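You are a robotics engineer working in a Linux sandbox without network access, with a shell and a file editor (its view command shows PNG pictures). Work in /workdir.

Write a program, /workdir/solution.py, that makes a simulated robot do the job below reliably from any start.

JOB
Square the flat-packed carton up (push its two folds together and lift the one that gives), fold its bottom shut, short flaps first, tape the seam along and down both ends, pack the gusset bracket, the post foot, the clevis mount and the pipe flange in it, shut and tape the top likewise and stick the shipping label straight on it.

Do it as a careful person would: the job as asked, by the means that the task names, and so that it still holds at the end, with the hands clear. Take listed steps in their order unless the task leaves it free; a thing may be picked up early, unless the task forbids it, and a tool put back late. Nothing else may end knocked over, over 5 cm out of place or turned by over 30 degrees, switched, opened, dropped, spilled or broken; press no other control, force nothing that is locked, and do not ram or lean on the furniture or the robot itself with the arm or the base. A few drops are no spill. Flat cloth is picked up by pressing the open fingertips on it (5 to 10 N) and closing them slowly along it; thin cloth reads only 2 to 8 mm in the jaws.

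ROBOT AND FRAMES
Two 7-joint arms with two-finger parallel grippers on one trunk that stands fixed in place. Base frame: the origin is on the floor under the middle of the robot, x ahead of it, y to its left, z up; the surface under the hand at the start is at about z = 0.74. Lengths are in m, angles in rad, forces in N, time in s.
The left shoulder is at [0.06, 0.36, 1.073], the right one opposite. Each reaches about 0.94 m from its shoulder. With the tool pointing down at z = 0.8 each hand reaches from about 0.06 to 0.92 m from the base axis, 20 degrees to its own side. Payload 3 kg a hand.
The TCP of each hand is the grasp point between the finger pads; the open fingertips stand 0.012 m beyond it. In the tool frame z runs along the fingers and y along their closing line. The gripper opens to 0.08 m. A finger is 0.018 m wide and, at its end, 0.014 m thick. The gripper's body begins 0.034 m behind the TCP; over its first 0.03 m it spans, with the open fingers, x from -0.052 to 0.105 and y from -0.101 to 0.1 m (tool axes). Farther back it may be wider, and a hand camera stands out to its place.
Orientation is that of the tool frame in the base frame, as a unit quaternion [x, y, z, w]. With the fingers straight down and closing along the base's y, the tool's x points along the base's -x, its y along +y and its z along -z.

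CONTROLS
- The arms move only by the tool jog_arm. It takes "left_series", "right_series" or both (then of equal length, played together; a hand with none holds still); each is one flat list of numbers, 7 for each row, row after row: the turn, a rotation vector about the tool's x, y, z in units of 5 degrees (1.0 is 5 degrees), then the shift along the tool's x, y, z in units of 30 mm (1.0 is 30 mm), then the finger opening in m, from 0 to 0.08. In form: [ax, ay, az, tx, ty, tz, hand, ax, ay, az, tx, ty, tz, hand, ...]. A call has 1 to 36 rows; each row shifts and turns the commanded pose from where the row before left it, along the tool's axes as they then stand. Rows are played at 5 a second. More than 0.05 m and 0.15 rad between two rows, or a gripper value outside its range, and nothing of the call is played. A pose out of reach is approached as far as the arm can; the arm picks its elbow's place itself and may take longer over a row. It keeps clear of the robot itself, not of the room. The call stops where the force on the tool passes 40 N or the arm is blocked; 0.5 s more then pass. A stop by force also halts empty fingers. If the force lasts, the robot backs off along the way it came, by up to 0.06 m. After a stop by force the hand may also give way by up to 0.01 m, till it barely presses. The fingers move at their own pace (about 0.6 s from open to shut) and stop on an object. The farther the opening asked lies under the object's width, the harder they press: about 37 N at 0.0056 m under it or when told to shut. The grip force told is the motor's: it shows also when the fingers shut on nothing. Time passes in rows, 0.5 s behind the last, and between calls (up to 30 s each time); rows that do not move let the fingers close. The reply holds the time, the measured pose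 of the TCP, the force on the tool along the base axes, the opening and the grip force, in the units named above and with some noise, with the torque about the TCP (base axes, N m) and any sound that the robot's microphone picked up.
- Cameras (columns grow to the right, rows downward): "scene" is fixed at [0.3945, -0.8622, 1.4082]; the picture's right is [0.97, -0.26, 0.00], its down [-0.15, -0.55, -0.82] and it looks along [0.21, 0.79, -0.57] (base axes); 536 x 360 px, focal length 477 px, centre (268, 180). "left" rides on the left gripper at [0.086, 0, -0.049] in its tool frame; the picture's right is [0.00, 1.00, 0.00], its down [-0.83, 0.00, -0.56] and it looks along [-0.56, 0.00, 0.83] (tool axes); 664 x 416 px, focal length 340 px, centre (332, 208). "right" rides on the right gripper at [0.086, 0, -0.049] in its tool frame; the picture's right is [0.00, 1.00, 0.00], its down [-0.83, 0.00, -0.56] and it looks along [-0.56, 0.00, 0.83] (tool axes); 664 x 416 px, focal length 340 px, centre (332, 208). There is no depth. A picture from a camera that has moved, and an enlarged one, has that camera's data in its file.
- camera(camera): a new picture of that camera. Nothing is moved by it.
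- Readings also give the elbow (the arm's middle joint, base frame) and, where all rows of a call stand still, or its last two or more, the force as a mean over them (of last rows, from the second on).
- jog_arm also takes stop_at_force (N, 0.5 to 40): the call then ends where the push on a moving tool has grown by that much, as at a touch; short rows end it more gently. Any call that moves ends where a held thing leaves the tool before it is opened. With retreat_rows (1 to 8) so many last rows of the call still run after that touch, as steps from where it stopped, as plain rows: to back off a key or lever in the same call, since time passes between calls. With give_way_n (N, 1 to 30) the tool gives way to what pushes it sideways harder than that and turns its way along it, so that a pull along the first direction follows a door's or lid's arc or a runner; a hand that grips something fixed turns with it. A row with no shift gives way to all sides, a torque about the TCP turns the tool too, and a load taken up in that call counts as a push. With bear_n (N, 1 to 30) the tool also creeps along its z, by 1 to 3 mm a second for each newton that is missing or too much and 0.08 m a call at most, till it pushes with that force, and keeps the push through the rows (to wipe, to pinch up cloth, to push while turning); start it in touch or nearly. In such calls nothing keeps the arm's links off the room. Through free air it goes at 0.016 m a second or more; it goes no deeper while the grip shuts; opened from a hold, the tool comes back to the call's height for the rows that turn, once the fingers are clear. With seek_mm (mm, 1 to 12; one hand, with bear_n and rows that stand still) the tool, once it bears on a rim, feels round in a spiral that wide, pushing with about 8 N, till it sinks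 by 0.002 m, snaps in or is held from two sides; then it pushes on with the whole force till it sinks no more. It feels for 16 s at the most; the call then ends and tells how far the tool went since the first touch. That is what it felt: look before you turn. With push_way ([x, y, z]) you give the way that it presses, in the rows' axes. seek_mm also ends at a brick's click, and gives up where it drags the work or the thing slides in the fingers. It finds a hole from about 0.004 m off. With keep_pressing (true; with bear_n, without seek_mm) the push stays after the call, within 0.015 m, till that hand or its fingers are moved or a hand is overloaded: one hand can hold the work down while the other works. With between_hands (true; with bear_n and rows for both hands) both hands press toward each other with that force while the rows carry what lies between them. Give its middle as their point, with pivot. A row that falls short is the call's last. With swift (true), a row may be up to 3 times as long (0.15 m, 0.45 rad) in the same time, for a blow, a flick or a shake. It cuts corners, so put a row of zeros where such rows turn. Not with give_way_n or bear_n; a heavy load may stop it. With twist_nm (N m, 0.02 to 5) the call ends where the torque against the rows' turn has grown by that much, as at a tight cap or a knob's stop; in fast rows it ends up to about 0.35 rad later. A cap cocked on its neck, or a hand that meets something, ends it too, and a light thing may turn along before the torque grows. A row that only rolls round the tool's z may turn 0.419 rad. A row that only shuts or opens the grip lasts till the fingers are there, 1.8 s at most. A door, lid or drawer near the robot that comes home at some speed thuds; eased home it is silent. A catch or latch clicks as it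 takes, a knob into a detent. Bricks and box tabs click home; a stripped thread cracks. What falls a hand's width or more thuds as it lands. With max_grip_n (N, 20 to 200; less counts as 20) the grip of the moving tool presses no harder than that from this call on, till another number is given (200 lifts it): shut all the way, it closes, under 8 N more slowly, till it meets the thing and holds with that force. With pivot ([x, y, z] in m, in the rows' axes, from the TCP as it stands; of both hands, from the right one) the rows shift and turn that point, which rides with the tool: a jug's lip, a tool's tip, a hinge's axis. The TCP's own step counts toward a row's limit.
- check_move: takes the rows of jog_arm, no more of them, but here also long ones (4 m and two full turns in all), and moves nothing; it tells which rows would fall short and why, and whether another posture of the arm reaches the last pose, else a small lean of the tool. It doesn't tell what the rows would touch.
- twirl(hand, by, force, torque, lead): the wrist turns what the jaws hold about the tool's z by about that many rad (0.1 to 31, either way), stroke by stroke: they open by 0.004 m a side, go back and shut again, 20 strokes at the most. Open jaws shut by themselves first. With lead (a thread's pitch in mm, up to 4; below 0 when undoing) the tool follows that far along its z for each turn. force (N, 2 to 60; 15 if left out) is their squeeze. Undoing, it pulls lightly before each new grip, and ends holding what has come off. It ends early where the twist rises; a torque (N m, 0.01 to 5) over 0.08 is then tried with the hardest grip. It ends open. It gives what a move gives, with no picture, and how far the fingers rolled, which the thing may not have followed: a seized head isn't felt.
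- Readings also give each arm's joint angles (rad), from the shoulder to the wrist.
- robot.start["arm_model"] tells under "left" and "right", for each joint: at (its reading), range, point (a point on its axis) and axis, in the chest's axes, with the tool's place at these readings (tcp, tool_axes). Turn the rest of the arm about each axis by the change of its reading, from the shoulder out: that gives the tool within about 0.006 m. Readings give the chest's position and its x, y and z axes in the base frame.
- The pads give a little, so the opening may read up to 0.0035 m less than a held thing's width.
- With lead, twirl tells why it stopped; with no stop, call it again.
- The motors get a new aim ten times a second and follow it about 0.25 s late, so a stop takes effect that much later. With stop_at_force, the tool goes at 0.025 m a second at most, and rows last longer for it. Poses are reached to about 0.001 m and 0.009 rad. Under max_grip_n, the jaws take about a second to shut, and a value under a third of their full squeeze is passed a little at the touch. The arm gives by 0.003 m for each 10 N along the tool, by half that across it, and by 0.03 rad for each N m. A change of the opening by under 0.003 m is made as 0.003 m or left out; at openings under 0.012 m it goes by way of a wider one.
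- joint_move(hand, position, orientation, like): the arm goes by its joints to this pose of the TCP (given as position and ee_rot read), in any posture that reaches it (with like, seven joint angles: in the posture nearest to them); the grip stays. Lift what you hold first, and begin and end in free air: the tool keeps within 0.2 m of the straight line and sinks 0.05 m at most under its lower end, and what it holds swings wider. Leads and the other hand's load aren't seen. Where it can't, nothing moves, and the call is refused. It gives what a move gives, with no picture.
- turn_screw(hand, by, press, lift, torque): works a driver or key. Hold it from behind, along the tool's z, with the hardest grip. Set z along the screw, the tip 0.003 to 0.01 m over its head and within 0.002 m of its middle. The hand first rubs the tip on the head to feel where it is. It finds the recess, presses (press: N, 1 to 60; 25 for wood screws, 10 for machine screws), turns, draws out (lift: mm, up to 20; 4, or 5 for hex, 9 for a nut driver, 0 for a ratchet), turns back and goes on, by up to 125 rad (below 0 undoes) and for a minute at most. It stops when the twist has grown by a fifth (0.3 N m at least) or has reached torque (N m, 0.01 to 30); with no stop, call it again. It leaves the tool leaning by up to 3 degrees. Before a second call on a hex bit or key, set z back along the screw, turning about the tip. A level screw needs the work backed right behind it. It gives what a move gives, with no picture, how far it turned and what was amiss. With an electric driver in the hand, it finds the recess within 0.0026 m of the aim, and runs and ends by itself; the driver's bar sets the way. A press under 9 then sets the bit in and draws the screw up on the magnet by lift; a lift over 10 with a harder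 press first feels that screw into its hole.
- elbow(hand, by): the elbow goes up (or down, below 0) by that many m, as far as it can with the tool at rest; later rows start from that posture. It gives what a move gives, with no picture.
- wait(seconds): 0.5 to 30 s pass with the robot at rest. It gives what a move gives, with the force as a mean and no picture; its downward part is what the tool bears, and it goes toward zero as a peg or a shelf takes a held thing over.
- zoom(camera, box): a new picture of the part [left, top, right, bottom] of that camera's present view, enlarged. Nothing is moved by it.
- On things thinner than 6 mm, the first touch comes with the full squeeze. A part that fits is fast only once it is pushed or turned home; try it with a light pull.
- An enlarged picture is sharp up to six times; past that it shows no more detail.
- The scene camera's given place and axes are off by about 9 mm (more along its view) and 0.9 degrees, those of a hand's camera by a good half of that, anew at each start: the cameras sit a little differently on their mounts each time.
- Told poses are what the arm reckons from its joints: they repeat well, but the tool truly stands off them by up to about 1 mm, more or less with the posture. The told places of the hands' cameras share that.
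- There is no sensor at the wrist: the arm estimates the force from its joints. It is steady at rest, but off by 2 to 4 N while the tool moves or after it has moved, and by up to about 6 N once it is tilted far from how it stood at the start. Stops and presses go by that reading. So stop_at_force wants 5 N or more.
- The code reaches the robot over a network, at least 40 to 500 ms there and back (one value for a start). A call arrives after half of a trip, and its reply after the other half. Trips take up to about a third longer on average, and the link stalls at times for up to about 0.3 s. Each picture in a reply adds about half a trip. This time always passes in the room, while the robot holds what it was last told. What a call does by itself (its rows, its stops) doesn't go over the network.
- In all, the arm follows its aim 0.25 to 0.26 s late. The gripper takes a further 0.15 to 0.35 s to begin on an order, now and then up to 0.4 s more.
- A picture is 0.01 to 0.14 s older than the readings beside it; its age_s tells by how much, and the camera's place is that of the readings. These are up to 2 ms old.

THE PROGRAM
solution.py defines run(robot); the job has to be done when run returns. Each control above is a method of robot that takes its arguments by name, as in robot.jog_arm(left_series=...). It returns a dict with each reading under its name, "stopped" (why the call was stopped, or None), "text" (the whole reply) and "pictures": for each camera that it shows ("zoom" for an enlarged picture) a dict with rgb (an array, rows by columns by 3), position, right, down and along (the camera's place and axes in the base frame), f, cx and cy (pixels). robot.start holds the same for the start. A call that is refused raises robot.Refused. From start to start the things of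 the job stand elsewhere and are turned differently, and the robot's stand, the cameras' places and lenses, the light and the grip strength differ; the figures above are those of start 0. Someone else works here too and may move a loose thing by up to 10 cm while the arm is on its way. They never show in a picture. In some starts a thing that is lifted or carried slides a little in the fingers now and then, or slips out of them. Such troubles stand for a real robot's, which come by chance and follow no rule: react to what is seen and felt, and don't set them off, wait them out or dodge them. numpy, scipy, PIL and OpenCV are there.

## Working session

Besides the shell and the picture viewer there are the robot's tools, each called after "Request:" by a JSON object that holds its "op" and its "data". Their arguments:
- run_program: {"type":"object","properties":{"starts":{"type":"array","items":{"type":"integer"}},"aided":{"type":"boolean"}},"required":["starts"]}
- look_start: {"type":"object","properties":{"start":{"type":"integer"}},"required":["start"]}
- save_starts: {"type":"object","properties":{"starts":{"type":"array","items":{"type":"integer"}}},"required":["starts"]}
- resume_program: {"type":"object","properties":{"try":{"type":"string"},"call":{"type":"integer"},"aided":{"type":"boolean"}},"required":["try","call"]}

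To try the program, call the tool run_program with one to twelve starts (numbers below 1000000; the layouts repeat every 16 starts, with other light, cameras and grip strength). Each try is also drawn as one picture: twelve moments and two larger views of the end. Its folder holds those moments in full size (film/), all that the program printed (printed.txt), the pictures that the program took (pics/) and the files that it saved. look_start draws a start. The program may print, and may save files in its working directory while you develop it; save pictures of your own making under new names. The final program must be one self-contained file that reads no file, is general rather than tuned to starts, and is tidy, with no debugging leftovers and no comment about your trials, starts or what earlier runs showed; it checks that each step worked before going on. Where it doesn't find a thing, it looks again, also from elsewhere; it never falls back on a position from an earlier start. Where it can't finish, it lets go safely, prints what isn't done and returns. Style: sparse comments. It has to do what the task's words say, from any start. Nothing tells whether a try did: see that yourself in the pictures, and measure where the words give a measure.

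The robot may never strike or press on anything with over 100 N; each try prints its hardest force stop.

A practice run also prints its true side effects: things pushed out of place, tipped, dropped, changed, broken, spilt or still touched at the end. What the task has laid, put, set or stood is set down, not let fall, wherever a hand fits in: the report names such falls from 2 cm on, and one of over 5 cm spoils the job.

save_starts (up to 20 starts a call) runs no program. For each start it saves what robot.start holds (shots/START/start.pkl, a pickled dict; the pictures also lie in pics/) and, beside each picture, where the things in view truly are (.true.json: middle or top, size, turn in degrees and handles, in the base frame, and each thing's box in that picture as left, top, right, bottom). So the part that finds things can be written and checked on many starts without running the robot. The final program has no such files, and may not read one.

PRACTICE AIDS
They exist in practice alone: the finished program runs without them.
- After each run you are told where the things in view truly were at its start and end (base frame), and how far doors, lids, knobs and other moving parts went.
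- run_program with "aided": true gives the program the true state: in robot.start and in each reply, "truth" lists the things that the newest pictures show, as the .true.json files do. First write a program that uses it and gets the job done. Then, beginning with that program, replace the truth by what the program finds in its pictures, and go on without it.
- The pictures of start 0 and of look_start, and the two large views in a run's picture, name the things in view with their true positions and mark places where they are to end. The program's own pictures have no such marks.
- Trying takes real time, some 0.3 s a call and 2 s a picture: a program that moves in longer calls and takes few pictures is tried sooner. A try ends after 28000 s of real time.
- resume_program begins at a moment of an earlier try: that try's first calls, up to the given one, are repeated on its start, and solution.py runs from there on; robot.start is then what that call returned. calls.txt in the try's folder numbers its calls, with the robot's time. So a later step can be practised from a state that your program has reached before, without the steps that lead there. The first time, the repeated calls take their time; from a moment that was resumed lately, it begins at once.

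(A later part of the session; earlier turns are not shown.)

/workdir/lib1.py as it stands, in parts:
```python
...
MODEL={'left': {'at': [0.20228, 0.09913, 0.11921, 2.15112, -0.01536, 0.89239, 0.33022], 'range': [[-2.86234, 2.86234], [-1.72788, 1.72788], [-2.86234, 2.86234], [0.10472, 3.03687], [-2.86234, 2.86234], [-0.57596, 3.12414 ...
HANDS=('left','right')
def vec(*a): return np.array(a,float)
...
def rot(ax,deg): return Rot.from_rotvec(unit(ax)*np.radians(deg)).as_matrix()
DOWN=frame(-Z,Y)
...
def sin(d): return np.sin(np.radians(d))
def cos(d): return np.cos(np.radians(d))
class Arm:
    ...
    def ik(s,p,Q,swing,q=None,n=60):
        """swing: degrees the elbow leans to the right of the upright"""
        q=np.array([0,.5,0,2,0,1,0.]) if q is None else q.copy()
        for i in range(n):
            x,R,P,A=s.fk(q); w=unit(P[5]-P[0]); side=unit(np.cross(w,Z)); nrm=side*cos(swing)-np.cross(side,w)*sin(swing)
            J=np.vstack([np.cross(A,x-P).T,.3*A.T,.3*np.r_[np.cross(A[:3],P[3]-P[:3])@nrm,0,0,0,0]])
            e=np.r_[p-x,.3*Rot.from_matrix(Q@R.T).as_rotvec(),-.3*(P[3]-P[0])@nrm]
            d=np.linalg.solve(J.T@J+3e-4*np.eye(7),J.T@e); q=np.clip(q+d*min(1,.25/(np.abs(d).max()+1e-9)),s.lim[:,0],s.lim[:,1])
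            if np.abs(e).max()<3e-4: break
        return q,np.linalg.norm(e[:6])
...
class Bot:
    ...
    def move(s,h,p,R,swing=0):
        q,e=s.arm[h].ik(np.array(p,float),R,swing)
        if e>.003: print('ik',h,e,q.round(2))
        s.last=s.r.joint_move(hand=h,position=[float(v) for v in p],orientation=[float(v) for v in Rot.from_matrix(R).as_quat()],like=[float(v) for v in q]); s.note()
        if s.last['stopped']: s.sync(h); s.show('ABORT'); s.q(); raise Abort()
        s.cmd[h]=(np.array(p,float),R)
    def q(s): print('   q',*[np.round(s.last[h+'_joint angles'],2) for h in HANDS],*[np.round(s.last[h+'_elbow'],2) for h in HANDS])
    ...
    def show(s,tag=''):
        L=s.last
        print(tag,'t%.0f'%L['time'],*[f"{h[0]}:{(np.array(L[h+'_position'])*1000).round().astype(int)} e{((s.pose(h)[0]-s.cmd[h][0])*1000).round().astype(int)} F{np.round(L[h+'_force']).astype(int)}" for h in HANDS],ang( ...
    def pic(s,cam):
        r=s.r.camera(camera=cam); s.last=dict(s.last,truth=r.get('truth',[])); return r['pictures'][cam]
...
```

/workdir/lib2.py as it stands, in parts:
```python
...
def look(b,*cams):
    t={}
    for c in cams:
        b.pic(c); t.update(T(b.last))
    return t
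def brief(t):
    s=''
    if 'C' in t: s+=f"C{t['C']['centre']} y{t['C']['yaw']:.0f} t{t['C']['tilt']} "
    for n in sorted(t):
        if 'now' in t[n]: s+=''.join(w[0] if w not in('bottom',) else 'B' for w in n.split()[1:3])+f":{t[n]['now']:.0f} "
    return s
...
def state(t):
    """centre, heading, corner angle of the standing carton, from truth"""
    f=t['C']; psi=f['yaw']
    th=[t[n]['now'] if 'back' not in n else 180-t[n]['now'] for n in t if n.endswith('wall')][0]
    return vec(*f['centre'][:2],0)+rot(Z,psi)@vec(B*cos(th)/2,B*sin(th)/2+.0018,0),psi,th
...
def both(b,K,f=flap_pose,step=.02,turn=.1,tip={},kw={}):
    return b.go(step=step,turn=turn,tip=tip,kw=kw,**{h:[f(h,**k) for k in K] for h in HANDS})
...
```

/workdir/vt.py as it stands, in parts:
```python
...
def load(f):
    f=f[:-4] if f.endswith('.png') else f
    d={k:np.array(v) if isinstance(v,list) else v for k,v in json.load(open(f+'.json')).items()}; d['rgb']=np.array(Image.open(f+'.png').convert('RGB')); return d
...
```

```bash
cd /workdir; ls runs runs/022_start10 runs/022_start10/pics runs/022_start10/film; cat runs/022_start10/printed.txt | head -60; ls pics tmp
```

```text
runs:
002_start1
003_start8
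004_start8
005_start10
006_start14
007_start10
007_start13
007_start14
008_start10
009_start10
010_start10
011_start10
012_start10
014_start10
014_start26
014_start42
014_start58
014_start74
014_start90
015_start10
016_start10
017_start10
018_start10
019_start10
020_start10
021_start10
022_start10

runs/022_start10:
calls.txt
film
film.png
pics
printed.txt
solution.py

runs/022_start10/film:
00_92s.png
01_92s.png
02_93s.png
03_93s.png
04_93s.png
05_101s.png
06_101s.png
07_108s.png
08_108s.png
09_108s.png
10_110s.png
11_110s.png

runs/022_start10/pics:
061_right.json
061_right.png
062_scene.json
062_scene.png
063_right.json
063_right.png
   q [ 0.64  0.32 -0.13  1.87  0.96  0.81 -0.12] [-0.63  0.63  0.98  1.44 -0.52  1.36  1.95] [0.21 0.26 1.35] [ 0.28 -0.44  1.3 ]
ik left 0.09192235869213825 [ 0.74  0.05  0.07  1.99 -0.    1.11  2.08]
   q [-1.1  -1.27  1.27  1.88  1.19  1.74  1.65] [-0.63  0.63  0.98  1.44 -0.52  1.36  1.95] [-0.    0.06  1.19] [ 0.28 -0.44  1.3 ]
 t101 l:[ 450  -50 1079] e[ 0  0 -1] F[ 1  0 -1] r:[ 740 -300 1080] e[0 0 0] F[-3 -2  0] C[0.614, -0.259, 0.866] y4 t90 bB:-41 bw:89 fB:-40 lt:-1 lw:91 rw:91 
over t103 l:[ 420 -168 1038] e[0 0 0] F[ 0  0 -1] r:[ 779 -190 1038] e[0 1 0] F[-1 -2  1] C[0.614, -0.259, 0.866] y4 t90 bB:-41 bw:89 fB:-40 lt:-1 lw:91 rw:91 
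short t106 l:[ 482 -166  934] e[3 0 7] F[ 4 -1 12] r:[ 717 -191  934] e[-2  1  7] F[-5 -3 18] C[0.588, -0.258, 0.866] y1 t90 bB:-41 bw:98 fB:-40 lB:78 lt:-1 lw:82 rB:78 rw:82 
   q [-1.2  -1.39  1.57  1.76  1.6   1.46  1.77] [-0.43  0.69  0.76  1.68 -0.31  0.93  1.93] [0.02 0.04 1.13] [ 0.31 -0.41  1.28]
up t108 l:[ 475 -166  998] e[0 0 0] F[ 0 -2 -1] r:[ 724 -193  997] e[ 0 -1  0] F[-1 -2  0] C[0.579, -0.257, 0.866] y0 t90 bB:-41 bw:103 fB:-40 lB:38 lt:-1 lw:77 rB:38 rw:77 
   > stopped in row 6 (right hand): the force on the tool passed its limit at 44 N (the readings are from after the stop); the commanded pose is now the measured one
ABORT t110 l:[ 482 -166  936] e[0 0 0] F[-2 -1  7] r:[ 720 -192  937] e[0 0 0] F[ 1 -2  9] C[0.58, -0.257, 0.866] y-1 t90 bB:-45 bw:104 fB:-46 lB:71 lt:-1 lw:76 rB:70 rw:76 
   q [-1.18 -1.4   1.57  1.78  1.6   1.42  1.76] [-0.41  0.69  0.74  1.64 -0.29  0.98  1.92] [0.02 0.04 1.13] [ 0.31 -0.41  1.28]
pics:

tmp:
a.png
b.png
e1.py
e2.py
e3.py
e4.py
e5.py
e6.py
e7.py
g.py
k1.py
k2.py
map.py
mont.py
p.png
scene0.png
scene1.png
v1.py
```

View /workdir/start0/pics/000_scene.png

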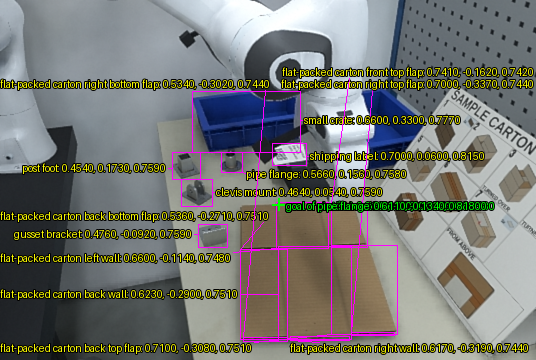

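View /workdir/runs/022_start10/film.png

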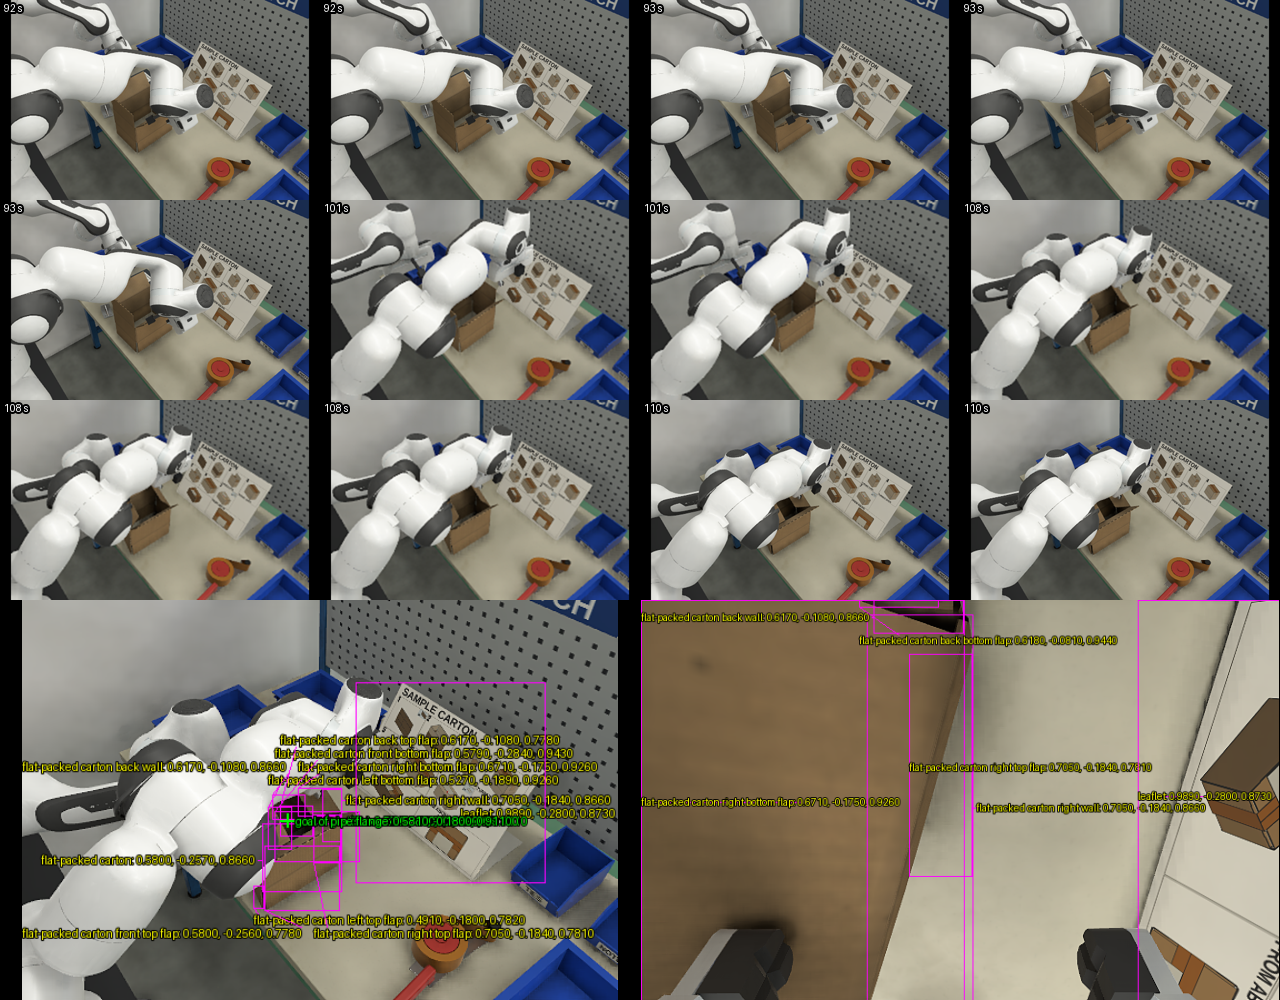

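```bash
cd /workdir; cat tmp/e7.py; cat runs/018_start10/printed.txt; cat runs/019_start10/printed.txt; cat runs/018_start10/calls.txt | cut -c1-110 | tail -32; cat shots/10/pics/000_scene.true.json | head -c 5000
```

```text
import json
def main(robot):
    b=Bot(robot); out=[]
    def go(**k):
        try: b.go(**k); return True
        except Abort: return False
    b.show=lambda *a:None; b.note=lambda:None
    z=1.02
    cases=[]
    for az in (90,135,180,215,45):
        for tl,yl,tr,yr in ((0,0,0,0),(0,-90,0,90),(0,90,0,-90),(35,0,35,0),(45,-90,45,90)):
            if az in(45,215) and tl==0 and yl!=-90: continue
            cases.append((az,tl,yl,tr,yr))
    for az,tl,yl,tr,yr in cases:
        c=vec(.58,-.12 if az>60 else -.05,z); u=vec(cos(az),sin(az),0); ax=np.cross(Z,u) if az<170 else -X
        if az>=170: ax=-X
        RL=rot(ax,tl)@yawed(yl); RR=rot(ax,-tr)@yawed(yr)
        if not go(left=((.5,.2,z+.03),DOWN),right=((.55,-.36,z+.03),DOWN)): print('home fail')
        if not go(left=((.5,.2,z+.03),RL),right=(c-u*.06,RR)): print('skip',az,tl,yl); continue
        s=c+u*(.22 if az>60 else .15)+Y*.12
        ok=go(left=(s,RL)) and go(left=[(c+u*.2,RL),(c-u*.05,RL)],step=.012)
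        L=b.last; m=[l for l in L['text'].split('\n') if 'out of reach' in l or 'stopped' in l]
        d=b.pose('left')[0]-b.pose('right')[0]
        print(az,tl,yl,tr,yr,d.round(3),[x[x.find('(row'):][:60] for x in m])
        out.append(dict(case=[az,tl,yl,tr,yr],ql=list(L['left_joint angles']),qr=list(L['right_joint angles']),m=m))
        go(left=(b.cmd['left'][0]+u*.05+Y*.1,None))
    json.dump(out,open('guard.json','w'))
open t10 l:[640 -63 760] e[ 0  2 -1] F[ 0  3 -1] r:[ 640 -387  876] e[ 0 -2  0] F[-2 -5  2] C[0.64, -0.18, 0.746] y-90 t1 bw:126 lw:54 
turned t13 l:[ 421 -161  761] e[0 1 0] F[-1  2 -1] r:[ 667 -368  876] e[0 0 0] F[-1 -3  2] C[0.511, -0.235, 0.746] y-40 t1 bw:125 lw:55 
back t19 l:[ 421 -162  759] e[0 0 1] F[-3  3  2] r:[ 689 -387  844] e[ 1 -2  3] F[ 2 -4  4] C[0.508, -0.235, 0.742] y-40 t0 bw:143 lw:37 
C[0.508, -0.235, 0.742] y-40 t0 bB:0 bt:0 bw:147 fB:0 lB:0 lt:0 lw:33 rB:-0 
pre t27 l:[ 450  199 1051] e[ 1 -1  1] F[-1 -1  0] r:[ 465 -416  844] e[-1  0  1] F[-2 -5  1] C[0.508, -0.235, 0.742] y-40 t0 bw:147 lw:33 
pinch t30 l:[ 451  199 1051] e[ 1 -1  1] F[ 0 -2  0] r:[ 505 -370  839] e[0 1 1] F[-2 -5  0] C[0.487, -0.228, 0.769] y-41 t14 bB:-12 bw:169 ft:2 lt:-2 lw:11 
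0.0032
hang t35 l:[ 451  199 1051] e[ 1 -1  1] F[ 0 -2 -1] r:[ 619 -134 1012] e[0 0 0] F[ 0  0 -1] C[0.547, -0.233, 0.893] y0 t85 bB:-4 bw:138 ft:1 lt:-1 lw:42 
   > stopped in row 8 (right hand): the force on the tool changed by as much as was asked; the commanded pose now l
down t38 l:[ 451  199 1051] e[ 1 -1  1] F[ 0 -1 -1] r:[ 620 -133  977] e[0 0 0] F[-1 -2  3] C[0.542, -0.231, 0.866] y0 t90 bw:141 lw:39 rt:1 rw:39 
C[0.541, -0.231, 0.866] y0 t90 bB:-2 bw:141 fB:0 ft:1 lB:0 lt:-1 lw:39 rB:-0 rw:39 
state [ 0.59961404 -0.18240903  0.        ] 0.0 38.6
at t48 l:[ 677 -117  966] e[-1 -1  2] F[-1 -2 -1] r:[ 520 -250  964] e[-1 -1  0] F[-3 -4  2] C[0.541, -0.231, 0.866] y0 t90 bB:-2 bw:141 ft:1 lt:-1 lw:39 rw:39 
pinch t50 l:[680 -98 966] e[1 3 2] F[3 3 0] r:[ 520 -267  962] e[-1 -3 -2] F[-6 -7  1] C[0.561, -0.249, 0.87] y1 t91 bB:-31 bw:129 fB:-24 lt:-1 lw:51 rw:51 
0.0033 0.0062
125 t53 l:[580 -82 964] e[ 3 -3  3] F[ 12 -12  -1] r:[ 618 -274  958] e[-5  7 -3] F[-14   9   2] C[0.655, -0.237, 0.875] y8 t89 bB:-42 bw:58 fB:-41 lw:122 rw:122 
free t58 l:[ 644  -39 1023] e[-1  0  1] F[ 2  0 -2] r:[ 554 -322 1021] e[-1 -1 -1] F[-2 -2  2] C[0.593, -0.258, 0.866] y8 t90 bB:-20 bw:108 fB:-21 lt:-1 lw:72 rw:72 
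C[0.593, -0.258, 0.866] y8 t90 bB:-20 bt:1 bw:108 fB:-21 ft:-1 lB:0 lt:-1 lw:72 rB:-0 rw:72 
state [ 0.60538619 -0.18228976  0.        ] 8.0 72.3
at t61 l:[634 -87 966] e[-1 -1  2] F[0 0 0] r:[ 575 -280  964] e[-1 -1 -1] F[-4 -2  1] C[0.593, -0.258, 0.866] y8 t90 bB:-20 bt:1 bw:108 fB:-21 lw:72 rw:72 
pinch t63 l:[632 -73 966] e[-1 -2  1] F[ 0 -4  0] r:[ 577 -294  964] e[-1  0 -1] F[-2  0  1] C[0.593, -0.26, 0.867] y8 t90 bB:-34 bt:2 bw:108 fB:-35 lw:72 rw:72 
0.0032 0.0031
140 t66 l:[564 -91 963] e[2 2 1] F[6 1 0] r:[ 636 -268  961] e[-2 -1 -1] F[-7 -6  1] C[0.655, -0.233, 0.866] y2 t90 bB:-39 bt:1 bw:45 fB:-39 lw:135 rw:135 
free t71 l:[ 626  -35 1023] e[0 0 1] F[ 1 -1 -1] r:[ 573 -327 1022] e[-1 -2 -1] F[-2 -3  2] C[0.592, -0.257, 0.866] y3 t90 bB:-20 bt:1 bw:99 fB:-21 lw:81 rw:81 
C[0.592, -0.257, 0.866] y3 t90 bB:-20 bt:1 bw:99 fB:-21 ft:-0 lB:0 lw:81 rB:-0 rw:81 
state [ 0.59935478 -0.1805733   0.        ] 3.0 81.3
at t74 l:[625 -85 966] e[-1  0  2] F[ 0 -1  0] r:[ 572 -278  964] e[-1 -1  0] F[-2 -3  2] C[0.592, -0.257, 0.866] y3 t90 bB:-20 bt:1 bw:99 fB:-21 lw:81 rw:81 
pinch t76 l:[624 -71 966] e[-1 -1  1] F[ 0 -4  0] r:[ 573 -291  964] e[-1  0 -1] F[-1  1  2] C[0.592, -0.257, 0.867] y3 t90 bB:-35 bt:1 bw:99 fB:-35 lw:81 rw:81 
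0.0032 0.0031
150 t79 l:[560 -96 964] e[4 7 3] F[ 5 11  0] r:[ 644 -264  963] e[-1 -8  2] F[ -7 -15   7] C[0.661, -0.229, 0.866] y6 t90 bB:-36 bw:45 fB:-37 lw:135 rw:135 
spread t85 l:[613 -46 919] e[ 0 -1  2] F[ 3 -1  0] r:[ 585 -315  917] e[-1 -1  0] F[-5 -4  5] C[0.604, -0.258, 0.866] y2 t90 bB:-89 bw:88 fB:-90 lw:92 rw:92 
free t92 l:[ 613  -35 1024] e[-1  0  1] F[ 1  0 -1] r:[ 586 -327 1022] e[-1 -2 -1] F[-1 -4  0] C[0.604, -0.256, 0.866] y2 t90 bB:-41 bw:88 fB:-40 lw:92 rw:92 
C[0.604, -0.256, 0.866] y2 t90 bB:-41 bt:1 bw:88 fB:-40 ft:0 lB:-0 lw:92 rB:-0 rw:92 
   > left hand out of reach, approached as far as the arm can: row 4 (row 4: the arm would meet the other arm; shor
REACH None time: 98.0
left_position: [0.4618, -0.1341, 1.0532]
left_ee_rot: [0.578, 0.816, 0.002, -0.002]
left_force: [0.4, -0.4, -0.6]
left_moment: [-0.19, 0.18, -0.1]
left_opening: 0.08
left_finger_force: 0.1
left_joint angles: [0.909, 0.286, -0.024, 1.733, 0.005, 1.126, -0.347]
left_elbow: [0.165, 0.228, 1.3529]
left hand out of reach, approached as far as the arm can: row 4 (row 4: the arm would meet the
over t98 l:[ 462 -134 1053] e[0 0 0] F[ 0  0 -1] r:[ 758 -211 1049] e[0 0 0] F[-2 -2 -2] C[0.604, -0.256, 0.866] y2 t90 bB:-41 bw:88 fB:-40 lt:-1 lw:92 rw:92 
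   > left hand out of reach, approached as far as the arm can: row 11 (row 11: the arm would meet the other arm; sh
REACH None time: 102.5
left_position: [0.4307, -0.2077, 0.9795]
left_ee_rot: [0.694, 0.72, 0.0, 0.001]
left_force: [-1.1, -0.7, -0.5]
left_moment: [-0.03, -0.08, -0.04]
left_opening: 0.08
left_finger_force: 0.1
left_joint angles: [0.983, 0.478, 0.01, 1.639, -0.007, 1.023, -0.538]
left_elbow: [0.181, 0.1771, 1.3151]
left hand out of reach, approached as far as the arm can: row 11 (row 11: the arm would meet t
short t102 l:[ 431 -208  980] e[0 0 0] F[-1 -1  0] r:[ 762 -152  979] e[0 0 0] F[ 0 -3  0] C[0.601, -0.256, 0.866] y2 t90 bB:-41 bw:90 fB:-40 lt:-1 lw:90 rw:90 
   > left hand out of reach, approached as far as the arm can: row 3 (row 3: the arm would meet the other arm; shor
REACH None time: 103.8
left_position: [0.4722, -0.2069, 0.9602]
left_ee_rot: [0.694, 0.72, 0.0, 0.001]
left_force: [-4.9, -0.4, 1.0]
left_moment: [-0.23, 0.01, -0.05]
left_opening: 0.0793
left_finger_force: 0.0
left_joint angles: [0.939, 0.572, 0.005, 1.538, -0.003, 1.028, -0.59]
left_elbow: [0.2019, 0.1659, 1.294]
left hand out of reach, approached as far as the arm can: row 3 (row 3: the arm would meet the
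up t104 l:[ 472 -207  960] e[0 0 0] F[-5  0  1] r:[ 716 -154  957] e[0 0 0] F[ 3 -1  2] C[0.602, -0.256, 0.866] y3 t90 bB:-41 bw:88 fB:-40 lB:48 lt:-1 lw:92 rB:52 rw:92 
C[0.602, -0.256, 0.866] y3 t90 bB:-41 bw:88 fB:-40 ft:0 lB:48 lt:-1 lw:92 rB:52 rt:1 rw:92 
under t109 l:[590 -34 953] e[3 0 0] F[0 0 0] r:[ 601 -324  954] e[-1  0  1] F[-2 -2  4] C[0.563, -0.212, 0.866] y-18 t90 bB:-39 bw:110 fB:-64 lB:22 lt:-1 lw:70 rB:24 rw:70 
   > stopped in row 13 (right hand): the force on the tool passed its limit at 43 N (the readings are from after th
long t113 l:[ 599 -123  960] e[0 0 0] F[ 0  2 -2] r:[ 602 -238  978] e[0 0 0] F[-2 -8  7] C[0.555, -0.228, 0.861] y-6 t75 bB:-40 bw:137 fB:-36 ft:5 lB:22 lt:-2 lw:43 rB:39 rt:1 rw:43 
   > stopped in row 4 (right hand): the force on the tool passed its limit at 54 N (the readings are from after the
off t114 l:[ 598 -128  948] e[0 0 0] F[ 3 -1 -2] r:[ 603 -233  968] e[0 0 0] F[ 0 -5  2] C[0.577, -0.254, 0.864] y-4 t78 bB:-42 bw:127 fB:-36 ft:1 lB:21 lw:53 rB:24 rt:1 rw:53 
C[0.579, -0.255, 0.864] y-4 t78 bB:-42 bw:126 fB:-36 ft:1 lB:21 lt:-0 lw:54 rB:24 rt:1 rw:54 
hold t122 l:[ 544 -188  937] e[2 1 8] F[ 3  0 11] r:[ 599 -450 1101] e[-1  0  1] F[-1 -2  2] C[0.578, -0.199, 0.867] y7 t90 bB:-38 bw:107 fB:-80 lB:41 lw:73 rB:24 
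C[0.578, -0.199, 0.867] y7 t90 bB:-38 fB:-80 ft:0 lB:42 lt:-0 lw:73 rB:24 rt:1 rw:73 
14 34.9 s jog_arm
15 35.1 s camera
16 37.8 s jog_arm
17 39.9 s jog_arm
18 41.0 s jog_arm
19 42.9 s jog_arm
20 43.1 s camera
21 43.4 s camera
22 48.0 s jog_arm
23 50.0 s jog_arm
24 53.3 s jog_arm
25 55.8 s jog_arm
26 58.3 s jog_arm
27 58.5 s camera
28 58.8 s camera
29 60.6 s jog_arm
30 62.7 s jog_arm
31 66.2 s jog_arm
32 68.7 s jog_arm
33 71.2 s jog_arm
34 71.4 s camera
35 71.7 s camera
36 73.5 s jog_arm
37 75.5 s jog_arm
38 79.0 s jog_arm
39 81.3 s jog_arm
40 85.1 s jog_arm
41 85.3 s camera
42 89.1 s jog_arm
43 91.6 s jog_arm
44 91.8 s camera
45 92.0 s camera
{"time_s": 0.0, "things": [{"name": "flat-packed carton", "centre": [0.64, -0.175, 0.742], "size": [0.21, 0.101, 0.004], "yaw": -90.0, "tilt": 0, "foot_top_z": [0.74, 0.743]}, {"name": "gusset bracket", "centre": [0.517, 0.029, 0.759], "size": [0.06, 0.048, 0.038], "yaw": -105.0, "tilt": 0, "foot_top_z": [0.74, 0.778], "box": [160, 185, 184, 213]}, {"name": "flat-packed carton inside", "top": [0.595, -0.175, 0.818], "size": [0.198, 0.138], "yaw": -90.0}, {"name": "post foot", "centre": [0.511, 0.21, 0.759], "size": [0.07, 0.05, 0.038], "yaw": -106.0, "tilt": 0, "foot_top_z": [0.74, 0.778], "box": [129, 160, 151, 179]}, {"name": "clevis mount", "centre": [0.642, 0.018, 0.759], "size": [0.064, 0.044, 0.038], "yaw": -134.0, "tilt": 0, "foot_top_z": [0.74, 0.778], "box": [203, 175, 221, 195]}, {"name": "pipe flange", "centre": [0.655, 0.166, 0.758], "size": [0.054, 0.054, 0.036], "yaw": 30.0, "tilt": 0, "foot_top_z": [0.74, 0.776], "box": [180, 146, 198, 163]}, {"name": "shipping label", "centre": [0.75, 0.06, 0.815], "size": [0.076, 0.114, 0.0], "yaw": -90.0, "tilt": 0, "foot_top_z": [0.814, 0.816], "box": [210, 142, 232, 159]}, {"name":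 "flat-packed carton back wall", "centre": [0.64, -0.325, 0.751], "moves": "turns", "axis": [-1.0, 0.0, 0.0], "pivot": [0.64, -0.43, 0.749], "now": 178.0, "shut_open": [90.0, 0.0], "box": [247, 225, 332, 301]}, {"name": "flat-packed carton back bottom flap", "centre": [0.551, -0.325, 0.751], "handles": [[0.521, -0.359, 0.751]], "moves": "turns", "axis": [0.0, -1.0, 0.0], "pivot": [0.589, -0.325, 0.751], "now": 0.0, "shut_open": [90.0, 0.0], "box": [224, 245, 300, 318]}, {"name": "flat-packed carton back top flap", "centre": [0.729, -0.325, 0.751], "handles": [[0.759, -0.325, 0.751]], "moves": "turns", "axis": [0.0, 1.0, 0.0], "pivot": [0.691, -0.325, 0.751], "now": 0.0, "shut_open": [90.0, 0.0], "box": [279, 213, 353, 277]}, {"name": "flat-packed carton front bottom flap", "centre": [0.551, -0.175, 0.742], "handles": [[0.521, -0.141, 0.742]], "moves": "turns", "axis": [0.0, 1.0, 0.0], "pivot": [0.589, -0.175, 0.742], "now": 0.0, "shut_open": [90.0, 0.0], "box": [192, 225, 247, 277]}, {"name": "flat-packed carton left wall", "centre": [0.64, -0.145, 0.748], "moves": "turns", "axis": [-1.0, 0.0, 0.0], "pivot": [0.64, -0.22, 0.749], "now": 2.0, "shut_open": [90.0, 0.0], "box": [215, 195, 276, 243]}, {"name": "flat-packed carton left bottom flap", "centre": [0.555, -0.145, 0.748], "handles": [[0.525, -0.169, 0.749]], "moves": "turns", "axis": [0.0, -1.0, 0.03], "pivot": [0.593, -0.145, 0.748], "now": 0.0, "shut_open": [90.0, 0.0], "box": [193, 211, 248, 258]}, {"name": "small crate", "centre": [0.71, 0.33, 0.777], "size": [0.3, 0.2, 0.075], "yaw": 1.0, "tilt": 0, "foot_top_z": [0.74, 0.815], "box": [167, 76, 203, 149]}, {"name": "flat-packed carton front top flap", "centre": [0.729, -0.175, 0.742], "handles": [[0.759, -0.175, 0.742]], "moves": "turns", "axis": [0.0, -1.0, 0.0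], "pivot": [0.691, -0.175, 0.742], "now": 0.0, "shut_open": [90.0, 0.0], "box": [265, 184, 298, 226]}, {"name": "red tape gun", "centre": [0.664, -0.573, 0.769], "size": [0.307, 0.125, 0.058], "yaw": 5.0, "tilt": 0, "foot_top_z": [0.74, 0.798], "handles": [[0.572, -0.598, 0.769]], "box": [334, 283, 432, 360]}]}
```

```bash
cd /workdir; cat >> lib2.py <<'E'
PAD=(0,0,.003)
def end_pose(h,C,psi,hz,a,r,gap=0,t=18,g=.06):
    M=rot(Z,psi+(0 if h=='left' else 180)); u=vec(sin(a),0,cos(a)); n=vec(-cos(a),0,sin(a))
    return C+M@(vec(-A/2-.0018,0,hz-.0035)+u*r+n*(.012+gap)),M@rot(Y,-t)@DOWN,g
TIPS={'left':PAD,'right':PAD}
E
cat > tmp/e8.py <<'E'
def main(robot):
    b=Bot(robot); t=look(b,'scene','right'); C,psi,th=state(t); hz=.917
    k=dict(C=C,psi=psi,hz=hz)
    for h,sw in (('right',35),('left',0)):
        p,R,g=end_pose(h,a=0,r=.13,gap=.02,**k); b.move(h,p,R,sw); b.q()
    def go(K,step=.012): both(b,[dict(k,**x) for x in K],end_pose,step=step,tip=TIPS)
    go([dict(a=0,r=.06,gap=.015)],.03); b.show('out')
    go([dict(a=a,r=.06-a/90*.015) for a in range(0,61,10)]); b.show(60)
    go([dict(a=a,r=.06-a/90*.015) for a in range(70,91,10)]); b.show(90)
    go([dict(a=a,r=.06-a/90*.015) for a in (100,110)]); b.show(110); b.q()
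    go([dict(a=a,r=.045) for a in (90,70,50,30)]); b.show('back')
    go([dict(a=a,r=.045) for a in (50,70,90,110)]+[dict(a=a,r=.042,t=12) for a in (120,130)]); b.show(130); b.pic('scene')
    go([dict(a=a,r=.045) for a in (110,90,70,50,30)]); b.show('back')
    go([dict(a=10,r=.12)],.03)
    b.last=robot.wait(seconds=10);b.show()
    t=look(b,'scene','right'); print(brief(t))
E
cat lib1.py lib2.py tmp/e8.py > solution.py
```

```text
(no output)
```

Request:
{"op": "resume_program", "data": {"try": "018_start10", "call": 45, "aided": true}}

```text
start 10: the program ran to its end; ended at 127 s after 16 calls; force stops 0; side effects: none; picture: runs/023_start10/film.png
truly, at the start (base frame, m): flat-packed carton middle [0.64, -0.175, 0.742], turned -90.0 degrees; gusset bracket middle [0.517, 0.029, 0.759], turned -105.0 degrees; flat-packed carton inside top [0.595, -0.175, 0.818], turned -90.0 degrees; post foot middle [0.511, 0.21, 0.759], turned -106.0 degrees; clevis mount middle [0.642, 0.018, 0.759], turned -134.0 degrees; pipe flange middle [0.655, 0.166, 0.758], turned 30.0 degrees; shipping label middle [0.75, 0.06, 0.815], turned -90.0 degrees; flat-packed carton back wall middle [0.64, -0.325, 0.751], turned to 178.0 degrees (shut 90.0, open 0.0); flat-packed carton back bottom flap middle [0.551, -0.325, 0.751], turned to 0.0 degrees (shut 90.0, open 0.0); flat-packed carton back top flap middle [0.729, -0.325, 0.751], turned to 0.0 degrees (shut 90.0, open 0.0); flat-packed carton front bottom flap middle [0.551, -0.175, 0.742], turned to 0.0 degrees (shut 90.0, open 0.0); flat-packed carton left wall middle [0.64, -0.145, 0.748], turned to 2.0 degrees (shut 90.0, open 0.0); flat-packed carton left bottom flap middle [0.555, -0.145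, 0.748], turned to 0.0 degrees (shut 90.0, open 0.0); small crate middle [0.71, 0.33, 0.777], turned 1.0 degrees; flat-packed carton front top flap middle [0.729, -0.175, 0.742], turned to 0.0 degrees (shut 90.0, open 0.0); red tape gun middle [0.664, -0.573, 0.769], turned 5.0 degrees
truly, at the end (base frame, m): flat-packed carton middle [0.624, -0.063, 0.866], turned 49.0 degrees; gusset bracket middle [0.511, 0.041, 0.759], turned -113.0 degrees; flat-packed carton inside top [0.567, -0.013, 0.913], turned 49.0 degrees; post foot middle [0.511, 0.21, 0.759], turned -106.0 degrees; clevis mount middle [0.588, 0.126, 0.759], turned -130.0 degrees; shipping label middle [0.75, 0.06, 0.815], turned -90.0 degrees; flat-packed carton left bottom flap middle [0.53, -0.072, 0.953], turned to 1.5 degrees (shut 90.0, open 0.0); flat-packed carton front bottom flap middle [0.646, -0.082, 0.943], turned to -46.2 degrees (shut 90.0, open 0.0); flat-packed carton left wall middle [0.527, -0.071, 0.868], turned to 60.0 degrees (shut 90.0, open 0.0); flat-packed carton right bottom flap middle [0.67, 0.088, 0.953], turned to -0.0 degrees (shut 90.0, open 0.0); flat-packed carton front top flap middle [0.623, -0.062, 0.778], turned to -0.2 degrees (shut 90.0, open 0.0); flat-packed carton back bottom flap middle [0.555, 0.096, 0.95], turned to -40.7 degrees (shut 90.0, open 0.0); flat-packed carton right wall middle [0.669, 0.089, 0.868], turned to 60.0 degrees (shut 90.0, open 0.0); flat-packed carton back wall middle [0.572, 0.081, 0.869], turned to 120.0 degrees (shut 90.0, open 0.0); label feeder middle [0.776, 0.06, 0.777], turned -90.0 degrees; leaflet middle [0.989, -0.28, 0.873], turned -90.0 degrees
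truly, parts that move: flat-packed carton back wall turns from 90 (shut) to 0 (open) degrees: 178 at the start, 88.4 to 178 on the way, 120 at the end; flat-packed carton back bottom flap turns from 90 (shut) to 0 (open) degrees: 0 at the start, -40.7 to 0 on the way, -40.7 at the end; flat-packed carton back top flap turns from 90 (shut) to 0 (open) degrees: 0 at the start, 0 to 3.1 on the way, 1.4 at the end; flat-packed carton front bottom flap turns from 90 (shut) to 0 (open) degrees: 0 at the start, -79.9 to 0 on the way, -46.2 at the end; flat-packed carton left wall turns from 90 (shut) to 0 (open) degrees: 2 at the start, 2 to 91.6 on the way, 60 at the end; flat-packed carton left bottom flap turns from 90 (shut) to 0 (open) degrees: 0 at the start, 0 to 8 on the way, 1.5 at the end; flat-packed carton front top flap turns from 90 (shut) to 0 (open) degrees: 0 at the start, -5.7 to 0 on the way, -0.2 at the end; flat-packed carton right bottom flap turns from 90 (shut) to 0 (open) degrees: -0 at the start, -0 to -0 on the way, -0 at the end
ik right 0.4081208017424961 [ 0.1   0.89  0.32  0.77 -0.15  1.81  2.08]
   q [ 0.64  0.32 -0.13  1.87  0.96  0.81 -0.12] [-0.22  1.2   1.41  0.75 -1.04  2.   -2.59] [0.21 0.26 1.35] [ 0.37 -0.35  1.17]
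   q [ 0.98  0.33  0.01  1.74 -0.34  0.93  1.21] [-0.22  1.2   1.41  0.75 -1.04  2.   -2.59] [0.16 0.21 1.35] [ 0.37 -0.35  1.17]
out t101 l:[ 464 -184  977] e[0 1 0] F[-1 -2  0] r:[ 733 -174  976] e[-1  1  0] F[-2  0  0] C[0.636, -0.122, 0.866] y35 t90 bB:-41 bt:1 bw:104 fB:-39 lt:-1 lw:76 rw:76 
60 t103 l:[ 529 -181  952] e[0 0 0] F[-2 -1  1] r:[ 669 -177  952] e[ 0 -1  0] F[-1 -2  1] C[0.622, -0.093, 0.866] y44 t90 bB:-41 bt:1 bw:125 fB:-43 ft:-1 lB:3 lt:-1 lw:55 rw:55 
90 t104 l:[ 533 -183  934] e[-4 -1  5] F[-9  0  7] r:[ 665 -177  933] e[3 0 5] F[ 8 -3  9] C[0.616, -0.082, 0.866] y49 t90 bB:-41 bt:2 bw:131 fB:-53 ft:-4 lB:8 lt:-1 lw:50 rw:50 
110 t106 l:[ 530 -185  919] e[-5 -3  6] F[-13   0   9] r:[ 668 -178  918] e[ 4 -1  4] F[11 -2  7] C[0.612, -0.079, 0.866] y51 t90 bB:-41 bw:136 fB:-66 ft:-6 lB:2 lt:-1 lw:44 rw:44 
   q [ 0.92  0.61 -0.02  1.64 -0.37  0.74  1.2 ] [-0.64  1.3   1.45  1.5  -1.05  1.67 -2.33] [0.21 0.16 1.29] [ 0.36 -0.48  1.15]
back t108 l:[ 503 -182  961] e[0 0 0] F[ 0 -2 -2] r:[ 695 -176  962] e[0 0 0] F[-4 -4  2] C[0.622, -0.074, 0.866] y47 t90 bB:-41 bw:128 fB:-46 lB:1 lt:-1 lw:52 rw:52 
130 t111 l:[ 531 -182  899] e[-1  0  0] F[-3 -1  1] r:[ 667 -177  900] e[1 0 1] F[ 1 -3  4] C[0.614, -0.062, 0.866] y51 t90 bB:-41 bw:132 fB:-80 ft:-2 lB:3 lt:-1 lw:48 rw:48 
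back t114 l:[ 503 -183  962] e[-1  0  0] F[ 1 -2 -2] r:[ 695 -176  961] e[0 0 0] F[-2  0  0] C[0.624, -0.063, 0.866] y49 t89 bB:-41 bt:1 bw:120 fB:-46 lw:60 rw:60 
 t126 l:[ 500 -183 1037] e[0 0 0] F[ 0  0 -1] r:[ 698 -176 1037] e[1 0 0] F[-1 -1  1] C[0.624, -0.063, 0.866] y49 t89 bB:-41 bw:120 fB:-46 lw:60 rw:60 
C[0.624, -0.063, 0.866] y49 t89 bB:-41 bt:1 bw:120 fB:-46 ft:-0 lB:2 lw:60 rB:-0 rt:-0 rw:60
```

```bash
cd /workdir; python3 - <<'E'
s=open('lib1.py').read()
s=s.replace("""        q=np.array([0,.5,0,2,0,1,0.]) if q is None else q.copy()
""","""        if q is None:
            best=[s.ik(p,Q,swing,np.array([0,.5,0,2,0,1.2,w]),n) for w in (0,-2.4,1.4)]
            return min(best,key=lambda r:max(r[1],.002)+1e-4*abs(r[0][6]+.785)+1e-4*abs(r[0][4]))
        q=q.copy()
""")
open('lib1.py','w').write(s)
s=open('tmp/e8.py').read()
s=s.replace("""    for h,sw in (('right',35),('left',0)):
        p,R,g=end_pose(h,a=0,r=.13,gap=.02,**k)""","""    b.go(left=(b.cmd['left'][0]+vec(-.05,.1,.1),None),right=(b.cmd['right'][0]+Z*.1,None))
    for h,sw in (('right',35),('left',0)):
        p,R,g=end_pose(h,a=0,r=.2,gap=.02,**k)""")
open('tmp/e8.py','w').write(s)
E
cat lib1.py lib2.py tmp/e8.py > solution.py; python3 - <<'E'
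import sys; sys.path.insert(0,'/workdir')
from solution import *
arm={h:Arm(MODEL[h],vec(0,0,1.073)) for h in HANDS}
for h,sw in (('right',35),('left',0)):
    for a,r in ((0,.2),(0,.06),(90,.045),(130,.042)):
        p,R,g=end_pose(h,vec(.6,-.18,0),2,.917,a,r,.0); q,e=arm[h].ik(p,R,sw); print(h,a,q.round(2),round(e,4))
E
```

```text
right 0 [-0.06  0.89  0.77  0.71 -0.46  1.97 -2.73] 0.0
right 0 [-0.24  0.9   0.81  1.17 -0.48  1.6  -2.67] 0.0
right 90 [-0.42  0.81  0.91  1.56 -0.5   1.38 -2.59] 0.0001
right 130 [-0.39  0.85  0.87  1.55 -0.52  1.34 -2.59] 0.0001
left 0 [ 0.97  0.32  0.01  1.59 -0.3   1.08  1.13] 0.0
left 0 [ 0.95  0.44  0.    1.76 -0.37  0.79  1.24] 0.0
left 90 [ 0.88  0.61  0.    1.64 -0.37  0.74  1.18] 0.0
left 130 [ 0.89  0.64  0.    1.65 -0.4   0.69  1.21] 0.0
```

Request:
{"op": "resume_program", "data": {"try": "018_start10", "call": 45, "aided": true}}

```text
start 10: the program crashed; ended at 95 s after 4 calls; force stops 0; side effects: none; picture: runs/024_start10/film.png
truly, at the start (base frame, m): flat-packed carton middle [0.64, -0.175, 0.742], turned -90.0 degrees; gusset bracket middle [0.517, 0.029, 0.759], turned -105.0 degrees; flat-packed carton inside top [0.595, -0.175, 0.818], turned -90.0 degrees; post foot middle [0.511, 0.21, 0.759], turned -106.0 degrees; clevis mount middle [0.642, 0.018, 0.759], turned -134.0 degrees; pipe flange middle [0.655, 0.166, 0.758], turned 30.0 degrees; shipping label middle [0.75, 0.06, 0.815], turned -90.0 degrees; flat-packed carton back wall middle [0.64, -0.325, 0.751], turned to 178.0 degrees (shut 90.0, open 0.0); flat-packed carton back bottom flap middle [0.551, -0.325, 0.751], turned to 0.0 degrees (shut 90.0, open 0.0); flat-packed carton back top flap middle [0.729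, -0.325, 0.751], turned to 0.0 degrees (shut 90.0, open 0.0); flat-packed carton front bottom flap middle [0.551, -0.175, 0.742], turned to 0.0 degrees (shut 90.0, open 0.0); flat-packed carton left wall middle [0.64, -0.145, 0.748], turned to 2.0 degrees (shut 90.0, open 0.0); flat-packed carton left bottom flap middle [0.555, -0.145, 0.748], turned to 0.0 degrees (shut 90.0, open 0.0); small crate middle [0.71, 0.33, 0.777], turned 1.0 degrees; flat-packed carton front top flap middle [0.729, -0.175, 0.742], turned to 0.0 degrees (shut 90.0, open 0.0); red tape gun middle [0.664, -0.573, 0.769], turned 5.0 degrees
truly, at the end (base frame, m): flat-packed carton middle [0.604, -0.256, 0.866], turned 2.0 degrees; gusset bracket middle [0.517, 0.029, 0.759], turned -105.0 degrees; flat-packed carton inside top [0.602, -0.179, 0.911], turned 2.0 degrees; post foot middle [0.511, 0.21, 0.759], turned -106.0 degrees; clevis mount middle [0.642, 0.018, 0.759], turned -134.0 degrees; pipe flange middle [0.655, 0.166, 0.758], turned 30.0 degrees; shipping label middle [0.75, 0.06, 0.815], turned -90.0 degrees; flat-packed carton front bottom flap middle [0.605, -0.281, 0.946], turned to -40.2 degrees (shut 90.0, open 0.0); flat-packed carton back bottom flap middle [0.594, -0.078, 0.946], turned to -40.6 degrees (shut 90.0, open 0.0); flat-packed carton left bottom flap middle [0.492, -0.183, 0.951], turned to -0.0 degrees (shut 90.0, open 0.0); flat-packed carton right bottom flap middle [0.706, -0.176, 0.951], turned to -0.0 degrees (shut 90.0, open 0.0); flat-packed carton left wall middle [0.492, -0.183, 0.866], turned to 91.6 degrees (shut 90.0, open 0.0); flat-packed carton back wall middle [0.594, -0.103, 0.866], turned to 88.4 degrees (shut 90.0, open 0.0); flat-packed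 carton right wall middle [0.706, -0.176, 0.866], turned to 91.6 degrees (shut 90.0, open 0.0); flat-packed carton front top flap middle [0.604, -0.256, 0.778], turned to 0.0 degrees (shut 90.0, open 0.0); flat-packed carton left top flap middle [0.492, -0.183, 0.782], turned to -1.1 degrees (shut 90.0, open 0.0)
truly, parts that move: flat-packed carton back wall turns from 90 (shut) to 0 (open) degrees: 178 at the start, 88.4 to 178 on the way, 88.4 at the end; flat-packed carton back bottom flap turns from 90 (shut) to 0 (open) degrees: 0 at the start, -40.6 to 0 on the way, -40.6 at the end; flat-packed carton back top flap turns from 90 (shut) to 0 (open) degrees: 0 at the start, 0 to 0.6 on the way, 0.6 at the end; flat-packed carton front bottom flap turns from 90 (shut) to 0 (open) degrees: 0 at the start, -40.2 to 0 on the way, -40.2 at the end; flat-packed carton left wall turns from 90 (shut) to 0 (open) degrees: 2 at the start, 2 to 91.6 on the way, 91.6 at the end; flat-packed carton left bottom flap turns from 90 (shut) to 0 (open) degrees: 0 at the start, 0 to 0 on the way, -0 at the end; flat-packed carton front top flap turns from 90 (shut) to 0 (open) degrees: 0 at the start, 0 to 0 on the way, 0 at the end; flat-packed carton right bottom flap turns from 90 (shut) to 0 (open) degrees: -0 at the start, -0 to -0 on the way, -0 at the end
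ik right 0.009841926814467064 [ 0.18  0.99  0.27  0.39 -0.15  2.06 -2.86]
Traceback (most recent call last):
  File "solution.py", line 132, in run
    try: main(robot)
         ~~~~^^^^^^^
  File "solution.py", line 215, in main
    p,R,g=end_pose(h,a=0,r=.2,gap=.02,**k); b.move(h,p,R,sw); b.q()
                                            ~~~~~~^^^^^^^^^^
  File "solution.py", line 50, in move
    s.last=s.r.joint_move(hand=h,position=[float(v) for v in p],orientation=[float(v) for v in Rot.from_matrix(R).as_quat()],like=[float(v) for v in q]); s.note()
           ~~~~~~~~~~~~~~^^^^^^^^^^^^^^^^^^^^^^^^^^^^^^^^^^^^^^^^^^^^^^^^^^^^^^^^^^^^^^^^^^^^^^^^^^^^^^^^^^^^^^^^^^^^^^^^^^^^^^^^^^^^^^^^^^^^^^^^^^^^^^^
Refused: it found no way there; nothing moved
```

```bash
cd /workdir; cat tmp/map.py | head -40; python3 - <<'E'
import json,glob
for s in range(16):
    t={}
    for f in glob.glob(f'/workdir/shots/{s}/pics/*.true.json'):
        for x in json.load(open(f))['things']: t[x['name']]=x
    def g(n): 
        x=t.get(n); return '%.2f,%.2f/%4d'%(x['centre'][0],x['centre'][1],x['yaw']) if x else '      -       '
    c=t.get('small crate')
    print(s,'edge %.2f'%(c['centre'][0]-.26) if c else 'edge ?', 'C',g('flat-packed carton'),'gun',g('red tape gun'),'lab',g('shipping label'),'post',g('leaflet'))
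E
python3 tmp/map.py; ls -t tmp | head -3
```

```text
import json,glob,numpy as np,cv2
ims=[]
for s in range(16):
    T={}
    for f in glob.glob(f'shots/{s}/pics/*.true.json'):
        for t in json.load(open(f))['things']: T[(t['name'],tuple(t.get('centre',[0])))]=t
    im=np.full((270,400,3),255,np.uint8); S=280
    P=lambda x,y:(int((0.55-y)*S),int((1.2-x)*S))
    def box(c,sz,yaw,col):
        a=np.radians(yaw);u=np.array([np.cos(a),np.sin(a)]);v=np.array([-u[1],u[0]])
        q=[np.array(c[:2])+i*u*sz[0]/2+j*v*sz[1]/2 for i,j in((1,1),(1,-1),(-1,-1),(-1,1))]
        cv2.polylines(im,[np.array([P(*p) for p in q])],True,col,1)
    for x in np.arange(.3,1.2,.1): cv2.line(im,P(x,.55),P(x,-.9),(235,235,235)); cv2.putText(im,'%.1f'%x,P(x,.55),0,.3,(0,0,0))
    cv2.line(im,P(.3,0),P(1.2,0),(200,200,200))
    for (n,_),t in T.items():
        if n=='flat-packed carton':
            a=np.radians(t['yaw']);u=np.array([np.cos(a),np.sin(a)]);box(np.array(t['centre'][:2])+u*.075,(.36,.25),t['yaw'],(0,90,160))
        elif 'size' in t and 'centre' in t: box(t['centre'],t['size'],t['yaw'],(0,0,255) if 'gun' in n else (255,0,0) if 'crate' in n else (0,150,0) if 'label' in n else (0,0,0))
    cv2.putText(im,str(s),(180,15),0,.5,(0,0,0)); cv2.rectangle(im,(0,0),(399,269),(0,0,0)); ims.append(im)
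cv2.imwrite('tmp/a.png',np.vstack([np.hstack(ims[i:i+4]) for i in range(0,16,4)]))
0 edge 0.40 C 0.65,-0.14/-102 gun       -        lab 0.70,0.06/ -90 post       -       
1 edge 0.40 C 0.67,-0.03/-107 gun       -        lab 0.68,0.22/-109 post       -       
2 edge 0.55 C 0.73,-0.14/ -98 gun       -        lab 0.88,0.11/ -74 post       -       
3 edge 0.50 C 0.69,-0.17/ -90 gun       -        lab 0.80,0.06/ -90 post       -       
4 edge ? C 0.64,-0.17/ -90 gun       -        lab 0.75,0.06/ -90 post       -       
5 edge 0.40 C 0.61,-0.17/ -91 gun       -        lab 0.70,0.11/ -90 post       -       
6 edge 0.50 C 0.70,-0.27/ -92 gun       -        lab 0.78,0.03/ -94 post       -       
7 edge 0.55 C 0.70,-0.19/ -81 gun       -        lab 0.85,0.06/ -90 post       -       
8 edge 0.50 C 0.68,-0.19/ -74 gun 0.69,-0.55/  23 lab 0.84,0.02/ -68 post       -       
9 edge ? C 0.63,-0.17/ -89 gun       -        lab 0.77,0.07/-108 post       -       
10 edge 0.45 C 0.64,-0.17/ -90 gun 0.66,-0.57/   5 lab 0.75,0.06/ -90 post       -       
11 edge ? C 0.63,-0.22/ -91 gun       -        lab 0.79,0.04/-121 post       -       
12 edge 0.35 C 0.49,-0.08/ -78 gun       -        lab 0.67,0.18/-112 post       -       
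13 edge ? C 0.64,-0.14/ -92 gun       -        lab 0.76,0.09/ -94 post       -       
14 edge ? C 0.54,-0.12/ -90 gun       -        lab 0.65,0.11/ -90 post       -       
15 edge 0.40 C 0.60,-0.16/-114 gun       -        lab 0.70,0.10/ -81 post       -       
a.png
e8.py
e6.py
```

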